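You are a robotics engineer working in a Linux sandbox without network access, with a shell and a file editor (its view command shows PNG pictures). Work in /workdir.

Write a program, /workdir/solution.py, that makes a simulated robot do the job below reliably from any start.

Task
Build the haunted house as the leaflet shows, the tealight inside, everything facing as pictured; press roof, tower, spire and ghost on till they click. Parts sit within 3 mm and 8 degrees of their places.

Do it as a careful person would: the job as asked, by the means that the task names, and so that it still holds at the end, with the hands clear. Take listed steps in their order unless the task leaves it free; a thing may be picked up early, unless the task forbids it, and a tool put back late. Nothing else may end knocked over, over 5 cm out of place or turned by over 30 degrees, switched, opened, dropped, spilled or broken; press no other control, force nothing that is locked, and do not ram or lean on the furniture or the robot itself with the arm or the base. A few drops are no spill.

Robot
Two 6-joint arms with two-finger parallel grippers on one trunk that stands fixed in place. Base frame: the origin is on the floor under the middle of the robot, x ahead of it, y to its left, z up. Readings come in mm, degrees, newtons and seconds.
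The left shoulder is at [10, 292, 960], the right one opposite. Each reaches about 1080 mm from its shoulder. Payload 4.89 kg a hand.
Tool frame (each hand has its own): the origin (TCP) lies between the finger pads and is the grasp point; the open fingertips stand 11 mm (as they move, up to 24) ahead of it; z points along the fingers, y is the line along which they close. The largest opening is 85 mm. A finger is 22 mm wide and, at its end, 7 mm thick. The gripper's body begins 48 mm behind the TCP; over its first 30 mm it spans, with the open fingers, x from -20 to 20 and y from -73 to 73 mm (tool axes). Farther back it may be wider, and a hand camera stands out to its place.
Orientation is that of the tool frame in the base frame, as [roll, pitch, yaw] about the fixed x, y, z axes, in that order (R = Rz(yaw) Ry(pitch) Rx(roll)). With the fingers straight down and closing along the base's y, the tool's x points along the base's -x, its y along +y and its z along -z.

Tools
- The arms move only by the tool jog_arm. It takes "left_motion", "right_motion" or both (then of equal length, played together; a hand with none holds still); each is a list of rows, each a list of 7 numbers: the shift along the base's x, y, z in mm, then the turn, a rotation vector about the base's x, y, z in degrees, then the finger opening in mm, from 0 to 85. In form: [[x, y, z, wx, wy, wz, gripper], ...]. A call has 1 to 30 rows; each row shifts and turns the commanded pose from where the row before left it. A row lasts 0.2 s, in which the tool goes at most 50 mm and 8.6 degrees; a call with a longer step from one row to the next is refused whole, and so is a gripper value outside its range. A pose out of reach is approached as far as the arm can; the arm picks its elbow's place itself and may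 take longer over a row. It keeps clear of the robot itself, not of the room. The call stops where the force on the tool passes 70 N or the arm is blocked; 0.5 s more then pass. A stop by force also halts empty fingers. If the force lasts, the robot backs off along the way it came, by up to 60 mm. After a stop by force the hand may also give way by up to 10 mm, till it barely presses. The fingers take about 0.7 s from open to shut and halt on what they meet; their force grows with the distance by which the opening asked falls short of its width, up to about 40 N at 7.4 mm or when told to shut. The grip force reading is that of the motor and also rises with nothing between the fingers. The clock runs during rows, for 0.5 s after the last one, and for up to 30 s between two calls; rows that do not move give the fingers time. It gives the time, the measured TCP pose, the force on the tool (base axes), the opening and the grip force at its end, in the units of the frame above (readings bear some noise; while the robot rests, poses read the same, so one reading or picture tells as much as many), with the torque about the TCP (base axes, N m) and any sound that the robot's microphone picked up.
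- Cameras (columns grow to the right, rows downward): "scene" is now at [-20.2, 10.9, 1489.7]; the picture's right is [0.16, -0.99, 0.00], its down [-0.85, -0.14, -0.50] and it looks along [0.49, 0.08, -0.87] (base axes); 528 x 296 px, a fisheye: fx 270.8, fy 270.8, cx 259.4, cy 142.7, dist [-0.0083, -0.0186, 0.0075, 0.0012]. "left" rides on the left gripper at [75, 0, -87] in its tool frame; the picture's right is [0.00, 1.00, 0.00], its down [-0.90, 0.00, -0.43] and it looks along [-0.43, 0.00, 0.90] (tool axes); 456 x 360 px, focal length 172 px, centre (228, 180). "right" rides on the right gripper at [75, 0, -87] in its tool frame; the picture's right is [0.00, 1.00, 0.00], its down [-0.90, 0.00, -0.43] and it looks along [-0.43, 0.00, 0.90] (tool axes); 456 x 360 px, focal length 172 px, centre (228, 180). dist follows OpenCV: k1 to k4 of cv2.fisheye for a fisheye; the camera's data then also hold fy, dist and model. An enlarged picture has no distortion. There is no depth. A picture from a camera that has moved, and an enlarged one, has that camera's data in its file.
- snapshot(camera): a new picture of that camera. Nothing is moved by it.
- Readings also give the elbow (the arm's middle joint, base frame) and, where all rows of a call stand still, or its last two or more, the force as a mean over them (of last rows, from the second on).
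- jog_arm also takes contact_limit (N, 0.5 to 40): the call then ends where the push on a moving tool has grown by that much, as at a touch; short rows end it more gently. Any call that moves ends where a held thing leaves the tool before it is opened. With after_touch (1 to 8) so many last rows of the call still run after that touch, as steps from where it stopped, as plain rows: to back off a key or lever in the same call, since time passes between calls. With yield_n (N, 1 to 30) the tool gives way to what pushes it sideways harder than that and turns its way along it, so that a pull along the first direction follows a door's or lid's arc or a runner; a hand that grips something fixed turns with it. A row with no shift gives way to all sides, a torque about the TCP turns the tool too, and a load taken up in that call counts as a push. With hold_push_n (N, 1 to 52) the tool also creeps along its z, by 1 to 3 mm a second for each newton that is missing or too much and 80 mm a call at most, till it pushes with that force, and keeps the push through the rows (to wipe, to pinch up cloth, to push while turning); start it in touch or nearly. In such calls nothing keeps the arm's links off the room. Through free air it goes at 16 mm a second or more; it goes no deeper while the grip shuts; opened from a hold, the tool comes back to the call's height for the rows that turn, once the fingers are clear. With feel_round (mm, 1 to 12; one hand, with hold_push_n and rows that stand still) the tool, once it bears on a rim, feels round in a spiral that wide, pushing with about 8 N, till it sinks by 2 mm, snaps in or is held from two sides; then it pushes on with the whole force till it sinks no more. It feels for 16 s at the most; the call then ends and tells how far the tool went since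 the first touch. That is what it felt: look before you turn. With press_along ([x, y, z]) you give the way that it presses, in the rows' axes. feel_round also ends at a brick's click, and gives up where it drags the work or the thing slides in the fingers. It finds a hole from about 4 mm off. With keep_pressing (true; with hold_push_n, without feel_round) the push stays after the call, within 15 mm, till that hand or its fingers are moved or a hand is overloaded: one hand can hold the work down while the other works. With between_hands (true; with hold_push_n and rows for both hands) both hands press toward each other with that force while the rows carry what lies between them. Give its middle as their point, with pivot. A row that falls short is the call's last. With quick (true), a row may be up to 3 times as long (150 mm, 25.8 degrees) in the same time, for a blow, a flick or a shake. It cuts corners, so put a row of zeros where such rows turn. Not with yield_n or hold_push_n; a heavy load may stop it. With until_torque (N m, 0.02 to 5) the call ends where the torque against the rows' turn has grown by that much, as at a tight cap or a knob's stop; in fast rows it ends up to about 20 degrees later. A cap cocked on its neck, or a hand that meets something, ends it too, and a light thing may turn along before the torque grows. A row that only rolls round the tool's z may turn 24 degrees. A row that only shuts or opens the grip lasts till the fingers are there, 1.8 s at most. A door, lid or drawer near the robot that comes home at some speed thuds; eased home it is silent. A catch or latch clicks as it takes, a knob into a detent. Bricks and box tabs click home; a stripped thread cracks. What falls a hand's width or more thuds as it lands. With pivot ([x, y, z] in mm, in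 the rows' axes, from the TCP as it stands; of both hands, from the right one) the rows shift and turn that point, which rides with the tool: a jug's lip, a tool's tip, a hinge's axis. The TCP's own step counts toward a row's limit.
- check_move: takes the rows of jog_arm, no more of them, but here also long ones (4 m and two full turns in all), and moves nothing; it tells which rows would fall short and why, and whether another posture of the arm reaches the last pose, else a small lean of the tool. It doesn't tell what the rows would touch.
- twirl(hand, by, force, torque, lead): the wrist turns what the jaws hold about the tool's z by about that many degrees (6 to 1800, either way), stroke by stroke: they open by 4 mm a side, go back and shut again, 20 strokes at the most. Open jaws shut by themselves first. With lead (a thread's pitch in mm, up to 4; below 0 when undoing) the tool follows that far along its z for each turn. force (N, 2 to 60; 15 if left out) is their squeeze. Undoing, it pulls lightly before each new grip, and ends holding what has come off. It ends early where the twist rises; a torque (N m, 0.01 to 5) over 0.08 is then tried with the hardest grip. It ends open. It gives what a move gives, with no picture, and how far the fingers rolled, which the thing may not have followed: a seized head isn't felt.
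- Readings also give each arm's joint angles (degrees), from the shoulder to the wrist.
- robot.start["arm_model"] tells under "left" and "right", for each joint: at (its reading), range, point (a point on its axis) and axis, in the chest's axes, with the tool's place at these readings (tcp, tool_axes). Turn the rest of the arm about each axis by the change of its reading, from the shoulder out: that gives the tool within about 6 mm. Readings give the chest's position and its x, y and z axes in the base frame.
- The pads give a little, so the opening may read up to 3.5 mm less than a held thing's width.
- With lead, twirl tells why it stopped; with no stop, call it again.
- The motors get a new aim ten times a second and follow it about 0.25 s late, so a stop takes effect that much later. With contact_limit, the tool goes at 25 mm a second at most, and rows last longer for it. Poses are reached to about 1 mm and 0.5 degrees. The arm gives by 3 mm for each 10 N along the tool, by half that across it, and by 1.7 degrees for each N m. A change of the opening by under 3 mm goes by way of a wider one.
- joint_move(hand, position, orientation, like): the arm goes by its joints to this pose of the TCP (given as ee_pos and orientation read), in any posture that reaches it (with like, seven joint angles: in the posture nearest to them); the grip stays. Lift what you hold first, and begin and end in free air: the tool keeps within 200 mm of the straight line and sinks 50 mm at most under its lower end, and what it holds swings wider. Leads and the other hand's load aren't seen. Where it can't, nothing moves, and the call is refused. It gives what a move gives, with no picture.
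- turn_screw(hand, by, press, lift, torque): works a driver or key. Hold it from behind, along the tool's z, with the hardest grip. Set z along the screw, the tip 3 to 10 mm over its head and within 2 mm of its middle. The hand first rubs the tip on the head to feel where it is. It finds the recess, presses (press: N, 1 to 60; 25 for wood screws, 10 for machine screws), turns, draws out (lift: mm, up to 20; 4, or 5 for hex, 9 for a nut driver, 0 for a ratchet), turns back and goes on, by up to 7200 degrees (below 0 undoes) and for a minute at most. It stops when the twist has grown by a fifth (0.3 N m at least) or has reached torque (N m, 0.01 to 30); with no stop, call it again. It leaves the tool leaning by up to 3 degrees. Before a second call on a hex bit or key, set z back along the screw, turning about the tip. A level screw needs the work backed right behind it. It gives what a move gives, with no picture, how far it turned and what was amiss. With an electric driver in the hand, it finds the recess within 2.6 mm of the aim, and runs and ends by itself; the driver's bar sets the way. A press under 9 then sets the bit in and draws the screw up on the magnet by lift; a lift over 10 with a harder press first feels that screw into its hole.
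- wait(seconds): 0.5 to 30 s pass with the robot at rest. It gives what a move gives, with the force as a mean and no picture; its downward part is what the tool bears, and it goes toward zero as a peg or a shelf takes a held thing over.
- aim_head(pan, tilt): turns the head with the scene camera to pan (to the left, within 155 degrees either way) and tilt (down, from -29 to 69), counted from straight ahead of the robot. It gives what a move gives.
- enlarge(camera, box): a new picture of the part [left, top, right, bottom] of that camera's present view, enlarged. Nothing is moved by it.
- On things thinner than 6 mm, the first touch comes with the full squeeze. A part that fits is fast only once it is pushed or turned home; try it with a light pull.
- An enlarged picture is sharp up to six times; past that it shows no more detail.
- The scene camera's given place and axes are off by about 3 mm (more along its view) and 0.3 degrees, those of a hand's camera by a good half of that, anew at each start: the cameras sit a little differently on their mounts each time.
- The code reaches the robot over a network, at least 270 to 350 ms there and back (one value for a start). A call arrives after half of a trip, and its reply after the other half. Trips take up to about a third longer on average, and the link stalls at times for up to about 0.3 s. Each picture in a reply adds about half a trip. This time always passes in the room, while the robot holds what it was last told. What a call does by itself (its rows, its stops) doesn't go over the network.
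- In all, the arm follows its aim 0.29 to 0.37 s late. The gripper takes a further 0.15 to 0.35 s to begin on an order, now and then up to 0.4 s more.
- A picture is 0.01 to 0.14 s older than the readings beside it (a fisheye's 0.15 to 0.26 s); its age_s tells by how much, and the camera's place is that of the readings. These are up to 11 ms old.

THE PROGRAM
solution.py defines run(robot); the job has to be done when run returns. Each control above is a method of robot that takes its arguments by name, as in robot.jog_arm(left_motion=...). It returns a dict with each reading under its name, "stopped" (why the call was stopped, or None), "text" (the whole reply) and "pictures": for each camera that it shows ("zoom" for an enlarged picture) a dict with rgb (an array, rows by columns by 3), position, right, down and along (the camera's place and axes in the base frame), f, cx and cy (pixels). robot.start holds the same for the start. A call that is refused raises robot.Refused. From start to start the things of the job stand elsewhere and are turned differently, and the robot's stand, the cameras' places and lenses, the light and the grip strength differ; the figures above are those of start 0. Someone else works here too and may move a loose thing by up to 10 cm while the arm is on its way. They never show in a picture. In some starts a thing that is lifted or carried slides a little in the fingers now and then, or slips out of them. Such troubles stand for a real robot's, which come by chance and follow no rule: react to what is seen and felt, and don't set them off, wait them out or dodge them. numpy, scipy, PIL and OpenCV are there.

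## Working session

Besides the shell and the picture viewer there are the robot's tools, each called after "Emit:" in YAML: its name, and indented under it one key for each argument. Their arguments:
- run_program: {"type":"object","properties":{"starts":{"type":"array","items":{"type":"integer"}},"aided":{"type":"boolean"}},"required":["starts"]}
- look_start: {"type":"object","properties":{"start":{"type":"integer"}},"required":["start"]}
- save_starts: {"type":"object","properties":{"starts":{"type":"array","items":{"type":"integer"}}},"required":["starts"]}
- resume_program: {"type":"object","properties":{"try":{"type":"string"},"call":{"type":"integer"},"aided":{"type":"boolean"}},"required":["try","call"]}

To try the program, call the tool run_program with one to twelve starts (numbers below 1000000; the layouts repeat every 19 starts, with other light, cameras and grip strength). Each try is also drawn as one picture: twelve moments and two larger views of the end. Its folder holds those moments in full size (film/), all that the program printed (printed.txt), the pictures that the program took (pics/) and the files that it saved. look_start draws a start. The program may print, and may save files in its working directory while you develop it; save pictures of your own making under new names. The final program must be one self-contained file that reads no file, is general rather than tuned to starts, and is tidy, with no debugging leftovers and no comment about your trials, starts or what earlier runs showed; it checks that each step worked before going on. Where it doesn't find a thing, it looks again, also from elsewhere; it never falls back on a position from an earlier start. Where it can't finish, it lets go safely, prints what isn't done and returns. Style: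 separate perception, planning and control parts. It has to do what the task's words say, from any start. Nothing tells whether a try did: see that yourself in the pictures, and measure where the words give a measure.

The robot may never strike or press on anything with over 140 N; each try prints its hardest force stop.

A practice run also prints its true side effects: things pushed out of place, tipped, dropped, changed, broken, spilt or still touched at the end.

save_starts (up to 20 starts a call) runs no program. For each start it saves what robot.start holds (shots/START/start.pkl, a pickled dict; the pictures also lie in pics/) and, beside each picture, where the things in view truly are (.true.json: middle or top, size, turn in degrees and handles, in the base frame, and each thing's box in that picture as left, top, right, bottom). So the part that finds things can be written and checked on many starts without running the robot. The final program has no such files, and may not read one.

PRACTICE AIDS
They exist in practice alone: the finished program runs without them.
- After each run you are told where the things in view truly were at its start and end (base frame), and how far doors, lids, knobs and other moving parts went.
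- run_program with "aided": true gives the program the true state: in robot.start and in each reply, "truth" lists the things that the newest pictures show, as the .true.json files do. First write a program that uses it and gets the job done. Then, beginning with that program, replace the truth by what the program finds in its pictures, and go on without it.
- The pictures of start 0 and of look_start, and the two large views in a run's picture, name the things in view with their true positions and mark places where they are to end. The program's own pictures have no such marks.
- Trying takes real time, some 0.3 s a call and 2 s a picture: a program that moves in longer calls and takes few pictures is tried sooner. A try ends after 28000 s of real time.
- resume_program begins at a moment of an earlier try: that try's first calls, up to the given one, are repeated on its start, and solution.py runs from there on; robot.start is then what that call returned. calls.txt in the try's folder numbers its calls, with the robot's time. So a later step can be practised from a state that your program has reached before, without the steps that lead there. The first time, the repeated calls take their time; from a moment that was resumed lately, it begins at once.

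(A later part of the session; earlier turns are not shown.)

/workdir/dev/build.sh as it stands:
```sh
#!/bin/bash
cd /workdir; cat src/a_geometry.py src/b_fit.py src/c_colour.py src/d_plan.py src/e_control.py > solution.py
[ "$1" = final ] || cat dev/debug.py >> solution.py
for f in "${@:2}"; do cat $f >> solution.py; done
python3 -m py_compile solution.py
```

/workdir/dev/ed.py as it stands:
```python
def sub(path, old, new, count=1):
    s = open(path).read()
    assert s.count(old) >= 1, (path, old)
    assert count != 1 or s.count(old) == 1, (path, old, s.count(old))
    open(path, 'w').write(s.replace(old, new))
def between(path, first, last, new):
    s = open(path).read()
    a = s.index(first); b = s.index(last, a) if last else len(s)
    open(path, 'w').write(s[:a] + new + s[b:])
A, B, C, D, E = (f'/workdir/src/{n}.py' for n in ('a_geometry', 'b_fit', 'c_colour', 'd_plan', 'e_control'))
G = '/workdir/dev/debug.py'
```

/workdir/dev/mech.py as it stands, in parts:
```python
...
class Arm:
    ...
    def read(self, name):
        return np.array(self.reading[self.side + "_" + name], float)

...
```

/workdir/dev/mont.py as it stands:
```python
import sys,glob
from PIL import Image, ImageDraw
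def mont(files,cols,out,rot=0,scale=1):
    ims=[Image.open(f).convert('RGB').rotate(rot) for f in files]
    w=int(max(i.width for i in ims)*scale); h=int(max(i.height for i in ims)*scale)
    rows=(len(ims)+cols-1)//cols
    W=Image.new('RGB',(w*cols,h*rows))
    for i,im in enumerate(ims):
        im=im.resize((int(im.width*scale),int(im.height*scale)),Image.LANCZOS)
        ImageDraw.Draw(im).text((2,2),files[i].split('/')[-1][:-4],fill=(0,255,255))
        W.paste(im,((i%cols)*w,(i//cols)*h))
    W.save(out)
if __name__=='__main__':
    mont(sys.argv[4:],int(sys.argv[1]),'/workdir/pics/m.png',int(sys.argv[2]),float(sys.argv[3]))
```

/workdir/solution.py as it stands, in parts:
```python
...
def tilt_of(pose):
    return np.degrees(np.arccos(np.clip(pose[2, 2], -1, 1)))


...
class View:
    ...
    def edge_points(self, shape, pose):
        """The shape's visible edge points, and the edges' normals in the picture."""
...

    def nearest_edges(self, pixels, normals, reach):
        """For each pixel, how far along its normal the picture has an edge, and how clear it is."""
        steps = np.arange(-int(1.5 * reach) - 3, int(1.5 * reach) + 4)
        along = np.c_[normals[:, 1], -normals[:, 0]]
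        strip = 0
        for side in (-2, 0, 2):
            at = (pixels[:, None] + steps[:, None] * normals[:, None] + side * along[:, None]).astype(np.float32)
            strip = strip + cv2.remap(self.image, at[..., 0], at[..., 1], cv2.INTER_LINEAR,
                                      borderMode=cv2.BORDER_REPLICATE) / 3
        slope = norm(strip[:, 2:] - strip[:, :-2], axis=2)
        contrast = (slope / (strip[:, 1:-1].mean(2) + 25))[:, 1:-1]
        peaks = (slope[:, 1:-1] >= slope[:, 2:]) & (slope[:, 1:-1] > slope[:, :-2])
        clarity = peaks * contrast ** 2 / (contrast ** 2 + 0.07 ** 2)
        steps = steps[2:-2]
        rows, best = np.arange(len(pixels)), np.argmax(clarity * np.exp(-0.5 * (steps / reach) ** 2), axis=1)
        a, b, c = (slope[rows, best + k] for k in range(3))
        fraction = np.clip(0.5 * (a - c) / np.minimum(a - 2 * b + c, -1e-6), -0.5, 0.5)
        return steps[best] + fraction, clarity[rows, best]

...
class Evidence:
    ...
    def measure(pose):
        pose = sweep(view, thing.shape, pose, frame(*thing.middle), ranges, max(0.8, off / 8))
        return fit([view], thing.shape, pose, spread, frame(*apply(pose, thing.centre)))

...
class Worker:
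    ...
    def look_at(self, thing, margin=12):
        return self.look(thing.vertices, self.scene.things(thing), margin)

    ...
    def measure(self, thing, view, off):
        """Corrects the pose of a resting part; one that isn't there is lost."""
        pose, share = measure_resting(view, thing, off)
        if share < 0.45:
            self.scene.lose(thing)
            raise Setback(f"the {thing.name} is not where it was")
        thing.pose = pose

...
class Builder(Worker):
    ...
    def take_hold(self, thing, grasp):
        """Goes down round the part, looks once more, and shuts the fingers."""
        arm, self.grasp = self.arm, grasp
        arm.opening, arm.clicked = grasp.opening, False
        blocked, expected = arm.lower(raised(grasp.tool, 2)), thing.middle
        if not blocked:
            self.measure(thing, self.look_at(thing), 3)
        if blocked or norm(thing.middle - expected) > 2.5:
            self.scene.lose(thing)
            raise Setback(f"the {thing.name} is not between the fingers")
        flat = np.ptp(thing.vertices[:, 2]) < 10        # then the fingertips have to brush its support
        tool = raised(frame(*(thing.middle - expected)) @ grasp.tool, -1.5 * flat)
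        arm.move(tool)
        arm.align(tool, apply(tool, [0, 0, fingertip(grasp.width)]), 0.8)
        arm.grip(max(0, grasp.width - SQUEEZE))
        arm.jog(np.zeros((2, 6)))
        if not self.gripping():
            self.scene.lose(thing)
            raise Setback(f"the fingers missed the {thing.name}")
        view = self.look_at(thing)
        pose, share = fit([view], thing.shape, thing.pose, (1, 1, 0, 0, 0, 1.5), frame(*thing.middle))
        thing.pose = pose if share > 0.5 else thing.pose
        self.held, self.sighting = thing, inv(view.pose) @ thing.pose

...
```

```bash
cd /workdir && python3 dev/mont.py 2 180 1 runs/032_start1/ov051*.jpg runs/032_start1/ov052*.jpg; cat src/a_geometry.py | sed -n 1,443p
```

```text
"""Builds the haunted house of the leaflet with the right arm.

Lengths are in mm, angles in degrees, poses are 4 x 4 matrices. The file has four parts:
geometry (what the kit and the hand look like), perception, planning and control.
"""
import itertools
import re
from collections import namedtuple
from functools import lru_cache

import cv2
import numpy as np
from numpy.linalg import inv, norm
from scipy.spatial import ConvexHull, QhullError
from scipy.spatial.transform import Rotation

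# ======================================================================================
# Geometry
# ======================================================================================


def frame(x=0.0, y=0.0, z=0.0, yaw=0.0):
    c, s = np.cos(np.radians(yaw)), np.sin(np.radians(yaw))
    return np.array([[c, -s, 0, x], [s, c, 0, y], [0, 0, 1, z], [0, 0, 0, 1.0]])


def twist(vector):
    """The pose of a shift and a rotation vector."""
    pose = np.eye(4)
    pose[:3, :3] = Rotation.from_rotvec(vector[3:], degrees=True).as_matrix()
    pose[:3, 3] = vector[:3]
    return pose


def untwist(pose):
    return np.r_[pose[:3, 3], Rotation.from_matrix(pose[:3, :3]).as_rotvec(degrees=True)]


def turn(x=0.0, y=0.0, z=0.0):
    return twist([0, 0, 0, x, y, z])


def raised(pose, by):
    return frame(z=by) @ pose


def apply(pose, points):
    return np.asarray(points, float) @ pose[:3, :3].T + pose[:3, 3]


def unit(v):
    return v / np.maximum(norm(v, axis=-1, keepdims=True), 1e-9)


def wrap(angle, period=360.0):
    return (angle + period / 2) % period - period / 2


def yaw_of(pose):
    return np.degrees(np.arctan2(pose[1, 0], pose[0, 0]))


def tilt_of(pose):
    return np.degrees(np.arccos(np.clip(pose[2, 2], -1, 1)))


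def rectangle(half_x, half_y, z, x=0.0, y=0.0):
    return np.array([(x + a * half_x, y + b * half_y, z) for a, b in ((-1, -1), (1, -1), (1, 1), (-1, 1))])


def ring(radius, z, count=16, x=0.0, y=0.0):
    a = np.linspace(0, 2 * np.pi, count, endpoint=False)
    return np.c_[x + radius * np.cos(a), y + radius * np.sin(a), np.full(count, z)]


def corners(xs, ys, zs):
    return np.array(list(itertools.product(xs, ys, zs)), float)


Solid = namedtuple("Solid", "points planes colour patches")


class Shape:
    """A body made of coloured convex solids, with points along the edges that pictures show."""

    def __init__(self, step=1.5):
        self.step = step
        self.solids = []
        self.points = np.zeros((0, 3))
        self.tangents = np.zeros((0, 3))
        self.surfaces = []

    def solid(self, points, colour=None, patches=()):
        hull = ConvexHull(points)
        planes = np.unique(hull.equations.round(5), axis=0)
        self.solids.append(Solid(hull.points[hull.vertices], planes, colour, list(patches)))
        return self

    def patch(self, outline, pose, colour):
        """A marking on the last solid: its outline lies in the x-z plane of the pose and shows towards its -y."""
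        points = apply(pose, np.insert(np.array(outline, float), 1, 0, axis=1))
        self.solids[-1].patches.append((points, -pose[:3, 1], colour))

    def curve(self, points, tangents):
        self.points = np.r_[self.points, points]
        self.tangents = np.r_[self.tangents, unit(tangents)]

    def line(self, a, b, least=2):
        a, b = np.array(a, float), np.array(b, float)
        length = norm(b - a)
        end = min(0.35, 1.2 / length)
        t = np.linspace(end, 1 - end, max(least, round(length / self.step)))[:, None]
        self.curve(a + t * (b - a), np.tile(b - a, (len(t), 1)))

    def loop(self, points, least=2):
        for a, b in zip(points, np.roll(points, -1, 0)):
            self.line(a, b, least)

    def circle(self, radius, z):
        points = ring(radius, z, round(2 * np.pi * radius / self.step))
        self.curve(points, np.cross([0, 0, 1], points))

    def block(self, foot, top, colour):
        self.solid(np.r_[foot, top], colour)
        self.loop(foot, 14)
        self.loop(top, 14)
        for a, b in zip(foot, top):
            self.line(a, b)

    def surface(self, rings):
        """A smooth surface through closed rings of points; its outline depends on where it is seen from."""
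        normals = unit(np.cross(np.roll(rings, -1, 1) - np.roll(rings, 1, 1), np.gradient(rings, axis=0)))
        self.surfaces.append(np.dstack([rings, normals]))

    def lathe(self, profile, colour):
        """A convex body of revolution about z."""
        self.solid(np.concatenate([ring(r, z) for r, z in profile]), colour)
        radii, heights = np.array(profile, float).T
        way = np.r_[0, np.cumsum(np.hypot(np.diff(radii), np.diff(heights)))]
        count = max(16, round(2 * np.pi * radii.max() / self.step))
        self.surface(np.array([ring(np.interp(at, way, radii), np.interp(at, way, heights), count)
                               for at in np.linspace(0, way[-1], round(way[-1] / self.step) + 2)]))

    def vertices(self):
        return np.concatenate([solid.points for solid in self.solids])

    def skin(self, step):
        """Points all over the surface, about a step apart."""
        points = [self.vertices()]
        for solid in self.solids:
            for a, b, c in solid.points[ConvexHull(solid.points).simplices]:
                count = int(np.ceil(max(norm(b - a), norm(c - a), norm(c - b)) / step))
                i, j = np.triu_indices(count + 1)
                points.append(a + np.outer(i, b - a) / count + np.outer(j - i, c - a) / count)
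        points = np.concatenate(points)
        spread = np.unique((points / (0.8 * step)).round(), axis=0, return_index=True)[1]
        return np.r_[self.vertices(), points[spread]]

    def coloured(self, eye):
        """The corner points and colours of what shows to the eye, the low and the far first."""
        solids = self.solids if len(self.solids) < 5 else sorted(
            self.solids, key=lambda solid: (round(solid.points[:, 2].min()), -norm(solid.points.mean(0) - eye)))
        for solid in solids:
            yield solid.points, solid.colour
            yield from ((points, colour) for points, normal, colour in solid.patches if (eye - points[0]) @ normal > 0)

    def outline(self, eye):
        """Edge points and their directions for an eye given in the shape's frame."""
        points, tangents = [self.points], [self.tangents]
        for surface in self.surfaces:
            facing = np.dstack([surface, ((surface[..., :3] - eye) * surface[..., 3:]).sum(-1)])
            for a, b in ((facing, np.roll(facing, 1, 1)), (facing[1:], facing[:-1])):
                turning = a[..., 6] * b[..., 6] < 0
                a, b = a[turning], b[turning]
                rim = a + (b - a) * a[:, 6:] / (a[:, 6:] - b[:, 6:])
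                points.append(rim[:, :3])
                tangents.append(unit(np.cross(rim[:, 3:6], rim[:, :3] - eye)))
        return np.concatenate(points), np.concatenate(tangents)

    def hides(self, eye, points, margin):
        """Which points lie behind the shape, grown by margin, as seen from the eye."""
        hidden = np.zeros(len(points), bool)
        for _, planes, _, _ in self.solids:
            rate = (points - eye) @ planes[:, :3].T
            rate[np.abs(rate) < 1e-9] = 1e-9
            t = (margin - planes[:, :3] @ eye - planes[:, 3]) / rate
            hidden |= np.where(rate < 0, t, 0).max(1) < np.minimum(np.where(rate > 0, t, 1).min(1), 1)
        return hidden

    def distance(self, points):
        """A lower bound of each point's distance from the shape, negative inside."""
        return np.min([(planes[:, :3] @ points.T + planes[:, 3:]).max(0) for _, planes, _, _ in self.solids], axis=0)


def oval(radius, half_height, z, first=15, last=170, count=10):
    return [(radius * np.sin(a), z - half_height * np.cos(a)) for a in np.radians(np.linspace(first, last, count))]


def arch(half_width, foot, top, x=0.0):
    a = np.linspace(0, np.pi, 7)
    return np.r_[[(x - half_width, foot), (x + half_width, foot)],
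                 np.c_[x + half_width * np.cos(a), top - half_width * (1 - np.sin(a))]]


HOUSE = frame(-24, 10)          # the house's middle on the base; its front is towards -y
GHOST_PEG = frame(52, -30)
PLATE_TOP, POST_TOP, WALL_LINE = 10.0, 80.0, 33.0


def base_shape():
    shape = Shape(2.0)
    rims = [rectangle(78, 62, z) for z in (1.8, 8.6)]
    shape.solid(np.concatenate(rims + [rectangle(76.5, 60.5, z) for z in (0, PLATE_TOP)]), "grey")
    for rim in rims:
        shape.loop(rim)
    for y in (-26.0 - 9.5 * k for k in (1, 2, 3)):
        step = rectangle(10.85, 3.35, PLATE_TOP + 0.1, HOUSE[0, 3], y)
        shape.loop(step)
        shape.patch(step[:, :2], frame(z=PLATE_TOP) @ turn(x=-90), "white")
    section = np.array([(25.25, 25.25), (30.2, 25.25), (30.2, 28.5), (35.8, 28.5), (35.8, 25.25), (40.75, 25.25),
                        (40.75, 40.75), (25.25, 40.75), (25.25, 35.8), (28.5, 35.8), (28.5, 30.2), (25.25, 30.2)])
    for signs in itertools.product((-1, 1), repeat=2):
        post = section * signs + HOUSE[:2, 3]
        shape.solid(corners(post[[0, 6], 0], post[[0, 6], 1], (PLATE_TOP, POST_TOP)), "black")
        shape.loop(np.c_[post, np.full(len(post), POST_TOP)])
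        for i in (0, 5, 6, 7):
            shape.line([*post[i], PLATE_TOP], [*post[i], POST_TOP])
        for i in (5, 6):
            shape.line([*post[i], PLATE_TOP], [*post[i + 1], PLATE_TOP])
    shape.solid(np.r_[rectangle(4, 4, PLATE_TOP, *GHOST_PEG[:2, 3]), rectangle(4, 4, 17, *GHOST_PEG[:2, 3])], "grey")
    return shape


def tealight_shape():
    shape = Shape()
    shape.lathe([(18.9, 0), (18.9, 17.8)], "white")
    shape.circle(18.8, 17.8)
    shape.circle(18.8, 0.2)
    shape.step = 0.8
    shape.lathe(oval(3.95, 7.9, 26.1), "orange")
    return shape


def wall_shape(colour, markings):
    shape = Shape()
    shape.block(rectangle(28, 2.5, 0), rectangle(28, 2.5, 70), colour)
    for side, (outline, ink) in itertools.product((0, 180), markings):
        shape.patch(outline, frame(yaw=side) @ frame(y=-2.5), ink)
    return shape


def roof_shape():
    shape = Shape(2.0)
    for side in range(0, 360, 90):
        shape.solid(apply(frame(yaw=side), corners((41.3, 44), (-44, 44), (0, 6))), "black")
    shape.solid(np.r_[rectangle(46, 46, 6), rectangle(46, 46, 8.7), rectangle(22, 22, 35)], "black")
    shape.loop(rectangle(45.9, 45.9, 8.7))
    shape.block(rectangle(21.9, 21.9, 35), rectangle(21.9, 21.9, 49), "black")
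    shape.solid(np.r_[rectangle(6, 6, 49), rectangle(6, 6, 56)], "black")
    return shape


def tower_shape():
    shape = Shape()
    shape.block(rectangle(16.95, 16.95, 0), rectangle(16.95, 16.95, 38), "purple")
    for side in range(0, 360, 90):
        shape.patch(arch(7.5, 9, 31), frame(yaw=side) @ frame(y=-17), "yellow")
    shape.lathe([(5, 38), (5, 44)], "purple")
    return shape


def spire_shape():
    shape = Shape()
    shape.lathe([(23.95, 0), (23.95, 10), (13, 24)], "black")
    shape.lathe([(13, 24), (6.3, 40.7)], "black")
    shape.lathe([(6.3, 40.7), (2.5, 55.2)], "black")
    shape.circle(23.95, 0)
    shape.circle(23.95, 10)
    shape.step = 0.7
    shape.lathe(oval(3.1, 3.1, 61, first=30), "orange")
    return shape


def ghost_shape():
    shape, head = Shape(), oval(10.5, 10.3, 30.5, 90, 176, 17)
    folds = np.sin(7 * np.linspace(0, 2 * np.pi, 84, endpoint=False))
    skirt = [(10.5 + 3.3 * low + 1.2 * low ** 2 * folds, 30.5 * (1 - low)) for low in np.arange(1, 0.02, -1 / 30)]
    hem = [(skirt[0][0] + out, z) for out, z in ((-0.2, 0), (-0.1, 0), (0, 0), (0, 0.1))]
    shape.surface(np.array([ring(radius, z, len(folds)) for radius, z in hem + skirt[1:] + head]))
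    shape.solid(np.concatenate([ring(radius, z) for radius, z in [(12.6, 0)] + head[::3]]), "white")
    for side, radius, z in ((-23, 10.8, 31), (23, 10.8, 31), (0, 11.5, 22.5)):
        shape.patch(ring(1, 0, 8)[:, :2] * (2.0, 2.8), frame(yaw=side) @ frame(y=-radius, z=z), "black")
    return shape


def box_shape(xs, ys, zs, colour=None):
    return Shape().solid(corners(xs, ys, zs), colour)


# depth: how far the fingertips pass the centre; cost: how much worse it is than the best grip.
Pinch = namedtuple("Pinch", "centre axis width depth cost")
MAKESHIFT = 8                   # the cost of a grip that only serves to move a part clear of other things
# spin: the turn that leaves it alike; entry: how far it sinks into its seat;
# rights: the tilt that it drops back upright from; lies: its tilt when it lies on its side.
Kind = namedtuple("Kind", "shape colour spin pinches entry clicks rights lies", defaults=[90])


def pinches_round(z, width, depth, step, cost=0):
    return [Pinch((0, 0, z), axis, width, depth, cost) for axis in ring(1, 0, 360 // step)[:180 // step]]


def pinches_along(centres, width):
    return [Pinch(centre, (0, 0, 1), width, 4, MAKESHIFT) for centre in centres]


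WINDOWS = [(arch(6.5, foot, foot + 23, x), "yellow") for x in (-12, 12) for foot in (4.5, 33.5)]
DOOR = [(arch(12, 0, 38), "black"), (ring(7, 0, 8, y=52)[:, :2], "yellow")]
WALL_PINCHES = ([Pinch((x, 0, z), (0, 1, 0), 5, 10, cost)
                 for x, z, cost in ((0, 60, 0), (-18, 50, 1.25), (18, 50, 1.5), (0, 10, 1.75))]
                + [Pinch((0, 0, z), (1, 0, 0), 56, 6, cost) for z, cost in ((40, 2), (60, 2.25), (15, 2.5))]
                + [Pinch((0, 0, 35), (0, 0, 1), 70, 6, 2.75)] + pinches_along([(-16, 0, 35), (16, 0, 35)], 70)
                + [Pinch(corner, (0, 1, 0), 5, 6, MAKESHIFT) for corner in corners((-21, 21), (0,), (7, 63))])
ROOF_PINCHES = (pinches_round(42.5, 44, 6, 90) + pinches_round(53, 12, 3, 90, MAKESHIFT)
                + [Pinch(42.6 * axis + (0, 0, 2), axis, 2.7, 3, MAKESHIFT) for axis in ring(1, 0, 4)])
SPIRE_PINCHES = (pinches_round(5.5, 47.5, 4, 15) + pinches_round(42, 12, 5, 30, MAKESHIFT)
                 + pinches_round(52, 8, 4, 30, MAKESHIFT + 2))
TOWER_PINCHES = pinches_round(24, 34, 12, 90) + pinches_along(ring(13, 19, 4), 38)
TEALIGHT_PINCHES = pinches_round(12, 37.5, 6, 15) + pinches_along(ring(13, 9, 8), 18)
GHOST_PINCHES = pinches_round(18, 25, 8, 10) + pinches_round(31, 21, 4, 30, MAKESHIFT) + pinches_along([(0, 0, 20)], 41)
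KINDS = {
    "base": Kind(base_shape(), "grey", 360, [], 0, False, 0),
    "roof": Kind(roof_shape(), "black", 90, ROOF_PINCHES, 6, True, 40, 121),
    "window wall": Kind(wall_shape("purple", WINDOWS), "purple", 180, WALL_PINCHES, 70, False, 0),
    "door wall": Kind(wall_shape("orange", DOOR), "orange", 180, WALL_PINCHES, 70, False, 0),
    "spire": Kind(spire_shape(), "black", 15, SPIRE_PINCHES, 7, True, 35, 112),
    "tower": Kind(tower_shape(), "purple", 90, TOWER_PINCHES, 8, True, 25),
    "tealight": Kind(tealight_shape(), "white", 15, TEALIGHT_PINCHES, 3, False, 40),
    "ghost": Kind(ghost_shape(), "white", 360, GHOST_PINCHES, 7, True, 15),
}
ROUND = ("tealight", "spire", "ghost")
RACK = box_shape((-37, 37), (-15, 151), (-3, 17), "wood")       # about the foot of its first wall
RACK_PITCH = 45
RACK_WALLS = [(name, frame(y=RACK_PITCH * i)) for i, name in enumerate(["door wall"] + 3 * ["window wall"])]


def wall_seat(side):
    return HOUSE @ frame(yaw=side) @ frame(0, -WALL_LINE, PLATE_TOP)


LEAFLET = [("tealight", HOUSE @ frame(z=PLATE_TOP)),            # its steps, with each part's seat on the base
           ("window wall", wall_seat(90)), ("window wall", wall_seat(180)), ("window wall", wall_seat(270)),
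           ("door wall", wall_seat(0)), ("roof", HOUSE @ frame(z=74)), ("tower", HOUSE @ frame(z=123)),
           ("spire", HOUSE @ frame(z=161)), ("ghost", GHOST_PEG @ frame(z=PLATE_TOP))]


class Thing:
    def __init__(self, name, pose, shape=None):
        self.name, self.pose, self.kind = name, pose, KINDS.get(name)
        self.shape = shape or self.kind.shape
        points = self.shape.vertices()
        self.centre = (points.min(0) + points.max(0)) / 2
        self.radius = norm(points - self.centre, axis=1).max()

    @property
    def middle(self):
        return apply(self.pose, self.centre)

    @property
    def vertices(self):
        return apply(self.pose, self.shape.vertices())

    def at(self, pose):
        return Thing(self.name, pose, self.shape)

    def offset(self, goal):
        """How far the part is beside that pose and above it, and how far tilted or turned from it."""
        off, spin = inv(goal) @ self.pose, self.kind.spin
        return norm(off[:2, 3]), off[2, 3], max(tilt_of(off), abs(wrap(yaw_of(off), spin)) * (spin > 15))

    def sits(self, seat):
        beside, above, turned = self.offset(seat)
        return np.hypot(beside, above) < 2.5 and turned < 6

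    def has_entered(self, seat):
        """Whether the part is past the rim of that seat."""
        beside, above, _ = self.offset(seat)
        return beside < 4 and tilt_of(self.pose) < 6 and -8 < above < max(1.5, 0.8 * self.kind.entry - 1)


def merged(name, things, pose):
    """One thing made of the solids and markings of several."""
    shape = Shape()
    for thing in things:
        local = inv(pose) @ thing.pose
        for solid in thing.shape.solids:
            patches = [(apply(local, points), local[:3, :3] @ normal, ink) for points, normal, ink in solid.patches]
            shape.solid(apply(local, solid.points), solid.colour, patches)
    return Thing(name, pose, shape)


def room_around(points, things, radii=0.0, most=40.0):
    """The least distance from balls at the points to the things, if it is under most."""
    radii, squares = np.broadcast_to(radii, len(points)), np.einsum("ij,ij->i", points, points)
    for thing in things:
        middle = thing.middle
        near = squares - points @ (2 * middle) + middle @ middle < (thing.radius + max(most, 0) + radii.max()) ** 2
        if near.any():
            most = min(most, (thing.shape.distance(apply(inv(thing.pose), points[near])) - radii[near]).min())
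    return most


DOWN = turn(y=180)              # the tool with its fingers down and its camera towards the robot
CAMERA_MOUNT = np.array([[0, -0.90278, -0.43011, 75], [1, 0, 0, 0], [0, -0.43011, 0.90278, -87], [0, 0, 0, 1]])
OPEN = 85.0


def fingertip(opening):
    """How far the fingertips stand ahead of the TCP; they move on an arc."""
    return np.sqrt(57.15 ** 2 - (opening / 2 - 6.5) ** 2) - 32.7


def finger_shape(opening):
    """Both fingers with their links and the palm, in the tool frame."""
    shape, tip, half = Shape(), fingertip(opening), opening / 2
    for side in (1, -1):
        flip = [1, side, 1]
        shape.solid(corners((-11, 11), (half, half + 7), (tip, tip - 37)) * flip)
        shape.solid(corners((-8, 8), (half, half + 14), (tip - 6, tip - 37)) * flip)
        shape.solid(np.r_[corners((-19, 19), (half + 1, half + 14), (tip - 37,)),
                          corners((-14, 14), (half + 32,), (tip - 39, tip - 50)),
                          corners((-20, 20), (5, 45 + half / 2), (-70,))] * flip)
    return shape.solid(corners((-20, 20), (-38, 38), (-48, -102)))


@lru_cache(None)
def hand_points(opening):
    """Points all over the hand: fingers, body, plug, and the camera on its stalk."""
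    shape = finger_shape(opening)
    shape.solid(np.r_[ring(38, -102), ring(38, -150)])
    shape.solid(corners((-30, -56), (-17, 17), (-83, -120)))
    shape.solid(apply(CAMERA_MOUNT, corners((-14, 14), (-14, 14), (0, -27))))
    shape.solid(np.r_[corners((36,), (-5, 5), (-115, -126)), corners((70,), (-5, 5), (-102, -112))])
    return shape.skin(6.0)
```

View /workdir/pics/m.png

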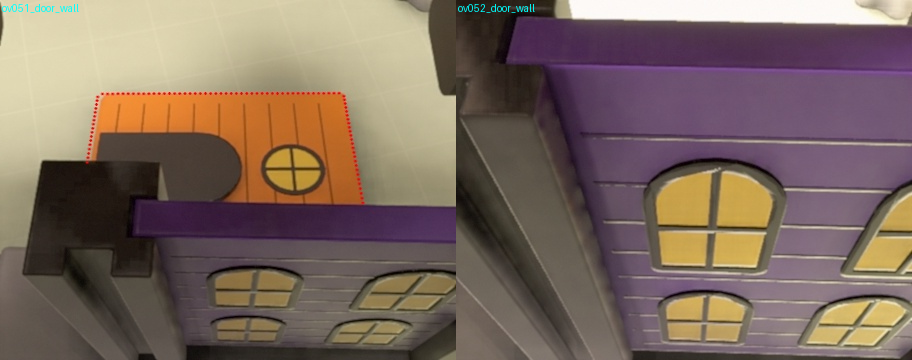

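```bash
cd /workdir && cp -r src old/src_032 && grep -n -B3 -A28 "feel_round" runs/032_start3/log.txt | cut -c1-240 | head -120
```

```text
153-    jog 534.5 {'contact_limit': 5} [556.8 -276.2 889.7 yaw -29.0 tilt 46.6] [-0.2, -0.2, -0.5] 55.9  []
154-    aligned [-0.01, -0.33, -0.2] [-0.05, 0.14, -0.2]
155-    jog 542.3 {'contact_limit': 5} [555.2 -276.4 884.8 yaw -29.1 tilt 46.7] [0.8, 0.0, 0.1] 55.9 TOUCH []
156:    jog 550.1 {'hold_push_n': 10, 'feel_round': 4, 'press_along': [0, 0, -1]} [557.9 -276.1 873.9 yaw -28.8 tilt 47.4] [-0.2, 0.3, 0.6] 55.9 TOUCH ['the right tool went since the first touch: [3.3, 0.5, -10.8]', 'stopped in row 4 (right
157-  held door wall share 0.84 slid [-0.02, 0.01, -0.06, -0.05, 0.06, 0.03] ov061 [570.83, -285.49, 873.46] [([571.0, -285.0, 874.0], -119.0, 5)]
158-  rest base [562.9 -253.7 739.9 yaw 60.6 tilt 0.0] share 0.29 moved [2.35, -0.84, 0.0] -0.01 ov062 [([560.0, -252.0, 810.0], 61.0, 1)]
159-  standing base 0.01 [512.3 -154.2 739.9 yaw 9.6 tilt 0.0] 2.4s
160-  rest base [561.8 -253.6 739.9 yaw 59.8 tilt 0.0] share 0.37 moved [1.32, -0.73, 0.0] -0.86 ov063 [([560.0, -252.0, 810.0], 61.0, 1)]
161-  standing base 0.01 [513.2 -154.0 739.9 yaw 9.1 tilt 0.0] 2.3s
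162-!!! SETBACK 552.9 the base is not where it was
163-  held door wall share 0.88 slid [-0.01, -0.0, 0.02, -0.02, -0.02, 0.01] ov064 [570.54, -285.35, 873.89] [([571.0, -285.0, 874.0], -119.0, 5)]
164-  plan mat door wall 0.0s ('tool', array([ 558., -277.,  904.,  -23.,  -41.,  -29.]), 56, 73, 'to', array([ 698., -281.,  805.,  -23.,  -41.,  -29.]), 'tilt', 0, 'z', 740)
165-  route 0.0s [[558.0, -276.0, 903.0], [698.0, -281.0, 845.0]]
166-  route 0.0s [[558.0, -276.0, 909.0], [697.0, -282.0, 845.0]]
167-  held door wall share 0.9 slid [-0.06, -0.05, -0.01, 0.02, -0.03, -0.25] ov065 [709.24, -290.18, 815.3] [([710.0, -290.0, 815.0], -119.0, 6)]
168-    jog 573.2 {'contact_limit': 5} [698.3 -282.0 811.6 yaw -29.3 tilt 46.5] [-0.9, 0.3, -0.6] 55.9  []
169-    jog 576.1 {'contact_limit': 3} [697.1 -281.2 804.9 yaw -29.3 tilt 46.6] [0.8, -1.1, -0.1] 55.9 TOUCH []
170-  release clicked False [([711.0, -289.0, 775.0], -119.0, 6)]
171-== review 583.5 []
172-  standing base 0.74 [552.1 -266.7 739.9 yaw 60.4 tilt 0.0] 2.0s
173-  standing door wall 0.31 [735.6 -306.9 739.9 yaw 89.7 tilt 0.0] 0.1s
174-  rest door wall [734.4 -309.6 739.9 yaw 90.4 tilt 0.0] share 0.39 moved [-1.14, -2.77, -0.0] 0.64 ov066 [([741.0, -307.0, 744.0], -119.0, 90)]
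175-  locate door wall 3.5s ('[710.0 -290.3 743.4 yaw -118.8 tilt 89.1]', [740.7, -307.1, 744.0], ['ov067', 'ov068', 'ov069']) [([741.0, -307.0, 744.0], -119.0, 90)]
176-  examined door wall [742.15, -306.59, 754.93] [710.0 -290.3 743.4 yaw -118.8 tilt 89.1]
177-===== door wall 621.0
178-  plan seat door wall 0.4s None
179-  plan mat door wall 8.0s ('tool', array([ 763., -319.,  762.,    0.,   -0.,  -29.]), 56, 73, 'to', array([ 455., -394.,  761.,    0.,    0.,    1.]), 'tilt', 89, 'z', 743)
180-  rest door wall [710.2 -290.7 743.4 yaw -118.8 tilt 89.1] share 0.79 moved [0.14, -0.48, 0.0] -0.06 ov070 [([741.0, -307.0, 744.0], -119.0, 90)]
181-  plan seat door wall 0.4s None
182-  plan mat door wall 8.1s ('tool', array([ 763., -320.,  762.,    0.,   -0.,  -29.]), 56, 73, 'to', array([ 455., -394.,  761.,    0.,    0.,    1.]), 'tilt', 89, 'z', 743)
183-    jog 656.1 {'contact_limit': 5} [764.8 -319.7 766.1 yaw -28.7 tilt 0.2] [-0.1, -0.6, 0.6] 72.7  []
184-  rest door wall [710.1 -290.7 743.4 yaw -118.8 tilt 89.1] share 0.56 moved [-0.04, 0.06, 0.0] 0.03 ov071 [([741.0, -307.0, 744.0], -119.0, 90)]
```

```bash
cd /workdir && grep -h "standing base" runs/02[6-9]_*/log.txt runs/03*_*/log.txt | awk '{print $3}' | sort -n | tr '\n' ' '; echo; grep -h -A1 "standing base 0.[1234]" runs/02[6-9]_*/log.txt runs/03*_*/log.txt | cut -c1-200 | head -40
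```

```text
0.01 0.01 0.02 0.02 0.04 0.05 0.06 0.06 0.06 0.07 0.09 0.1 0.1 0.11 0.11 0.12 0.12 0.13 0.14 0.14 0.14 0.15 0.15 0.18 0.21 0.22 0.25 0.26 0.27 0.37 0.37 0.38 0.38 0.4 0.4 0.41 0.41 0.43 0.43 0.44 0.45 0.45 0.45 0.46 0.46 0.48 0.48 0.49 0.49 0.5 0.51 0.51 0.52 0.53 0.53 0.53 0.54 0.56 0.56 0.57 0.6 0.61 0.61 0.61 0.62 0.62 0.62 0.62 0.62 0.63 0.63 0.63 0.63 0.63 0.63 0.63 0.63 0.63 0.64 0.64 0.64 0.64 0.64 0.64 0.64 0.64 0.65 0.65 0.65 0.65 0.65 0.65 0.66 0.66 0.66 0.66 0.66 0.66 0.66 0.67 0.67 0.68 0.68 0.68 0.68 0.69 0.69 0.69 0.7 0.7 0.7 0.71 0.71 0.71 0.71 0.71 0.71 0.72 0.72 0.72 0.72 0.73 0.73 0.73 0.73 0.74 0.74 0.74 0.74 0.74 0.74 0.74 0.74 0.74 0.74 0.74 0.75 0.75 0.75 0.75 0.75 0.75 0.76 0.76 0.76 0.76 0.77 0.77 0.77 0.78 0.78 0.78 0.78 0.78 0.78 0.78 0.79 0.79 0.79 0.79 0.79 0.79 0.79 0.8 0.8 0.81 0.81 0.81 0.81 0.81 0.81 0.81 0.81 0.81 0.81 0.81 0.81 0.82 0.82 0.82 0.82 0.82 0.82 0.82 0.82 0.82 0.82 0.82 0.82 0.82 0.82 0.83 0.83 0.83 0.83 0.83 0.83 0.83 0.83 0.83 0.83 0.83 0.83 0.84 0.84 0.84 0.84 0.84 0.84 0.84 0.84 0.84 0.85 0.85 0.85 0.85 0.85 0.85 0.85 0.85 0.85 0.85 0.85 0.85 0.85 0.85 0.86 0.86 0.86 0.86 0.86 0.86 0.86 0.86 0.86 0.86 0.86 0.86 0.87 0.87 0.87 0.87 0.87 0.87 0.87 0.87 0.87 0.87 0.87 0.87 0.87 0.87 0.87 0.87 0.87 0.87 0.87 0.87 0.88 0.88 0.88 0.88 0.88 0.88 0.89 0.89 0.89 0.9 0.9 0.9 0.9 0.9 0.9 0.91 0.91 0.91 0.91 0.91 0.91 0.92 0.92 0.93 
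  standing base 0.15 [684.2 -296.9 739.7 yaw 98.0 tilt 0.0] 2.1s
  standing door wall 0.76 [688.1 -139.8 739.7 yaw 90.5 tilt 0.0] 0.2s
--
  standing base 0.14 [761.6 -248.7 740.0 yaw -169.0 tilt 0.0] 1.9s
  standing window wall 0.36 [686.0 -93.8 740.0 yaw 82.5 tilt 0.0] 0.1s
--
  standing base 0.22 [434.3 -248.7 739.8 yaw -76.2 tilt 0.0] 1.6s
  standing window wall 0.04 [538.8 -177.7 739.8 yaw 161.9 tilt 0.0] 0.1s
--
  standing base 0.21 [762.5 -257.7 739.7 yaw -146.1 tilt 0.0] 3.1s
  standing door wall 0.5 [738.7 -89.0 739.7 yaw 91.8 tilt 0.0] 0.2s
--
  standing base 0.49 [687.0 -265.4 740.0 yaw 69.8 tilt 0.0] 2.4s
  standing door wall 0.73 [638.8 -87.6 740.0 yaw 90.0 tilt 0.0] 0.1s
--
  standing base 0.38 [798.5 -229.1 739.8 yaw -90.6 tilt 0.0] 2.5s
  standing spire 0.37 [857.6 -236.4 739.8 yaw 0.0 tilt 0.0] 0.1s
--
  standing base 0.37 [799.3 -228.9 739.8 yaw -88.6 tilt 0.0] 2.7s
  standing spire 0.36 [855.9 -236.2 739.8 yaw 0.0 tilt 0.0] 0.1s
--
  standing base 0.48 [832.2 -214.0 739.8 yaw 0.8 tilt 0.0] 2.6s
    resync 2531.0 [-0.7, -1.28, -1.16] [-0.2, -0.01, 0.05]
--
  standing base 0.49 [832.2 -214.4 739.8 yaw 0.1 tilt 0.0] 2.7s
  standing spire 0.38 [856.3 -235.6 739.8 yaw 0.0 tilt 0.0] 0.1s
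--
  standing base 0.46 [685.8 -237.7 739.9 yaw -102.3 tilt 0.0] 2.5s
  standing window wall 0.35 [768.8 -154.0 739.9 yaw -2.3 tilt 0.0] 0.1s
--
  standing base 0.1 [806.7 -222.3 739.8 yaw -173.8 tilt 0.0] 3.3s
  standing roof 0.9 [736.8 -462.9 739.8 yaw 2.6 tilt 0.0] 0.1s
--
  standing base 0.11 [707.2 -251.0 739.7 yaw -95.2 tilt 0.0] 1.4s
  rest base [707.0 -252.1 739.7 yaw -95.2 tilt 0.0] share 0.85 moved [9.72, -0.87, 0.0] -1.8 ov071 [([707.0, -253.0, 780.0], -95.0, 0)]
--
  standing base 0.13 [559.4 -255.8 739.9 yaw 61.9 tilt 0.0] 3.2s
  standing window wall 0.33 [564.5 -295.2 739.9 yaw 145.3 tilt 0.0] 0.1s
--
  standing base 0.41 [562.6 -254.9 739.9 yaw 61.0 tilt 0.0] 2.1s
```

```bash
cd /workdir && python3 - <<'EOF'
exec(open('/workdir/dev/ed.py').read())
sub(E, '''        if not blocked:
            self.measure(thing, self.look_at(thing), 3)
''', '''        if not blocked and (view := self.look_at(thing)).can_see(thing):
            self.measure(thing, view, 3)
''')
sub(B, '''    def nearest_edges(self''', '''    def can_see(self, thing):
        return len(self.edge_points(thing.shape, thing.pose)[0]) > 25

    def nearest_edges(self''')
sub(A, '''        return beside < 4 and tilt_of(self.pose) < 6 and -8 < above < max(1.5, 0.8 * self.kind.entry - 1)
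''', '''        rim = max(1.5, 0.8 * self.kind.entry - 1, self.kind.entry - 8)
        return beside < 4 and tilt_of(self.pose) < 6 and -8 < above < rim
''')
EOF
dev/build.sh dev && tail -3 solution.py
```

```text
        if not t or norm(c - t["centre"]) > 2.5 or abs(dy) > 6 or t["tilt"] > 4: bad.append((n, t and (np.round(t["centre"] - c).tolist(), round(dy), t["tilt"])))
    print("CHECK", bad or "ok"); say("CHECK", bad or "ok")
_wrap(Builder, "take_hold", lambda r, s, t, g: say("  gripped", t.name, s.arm.width, s.arm.reading["right_finger_force"]))
```

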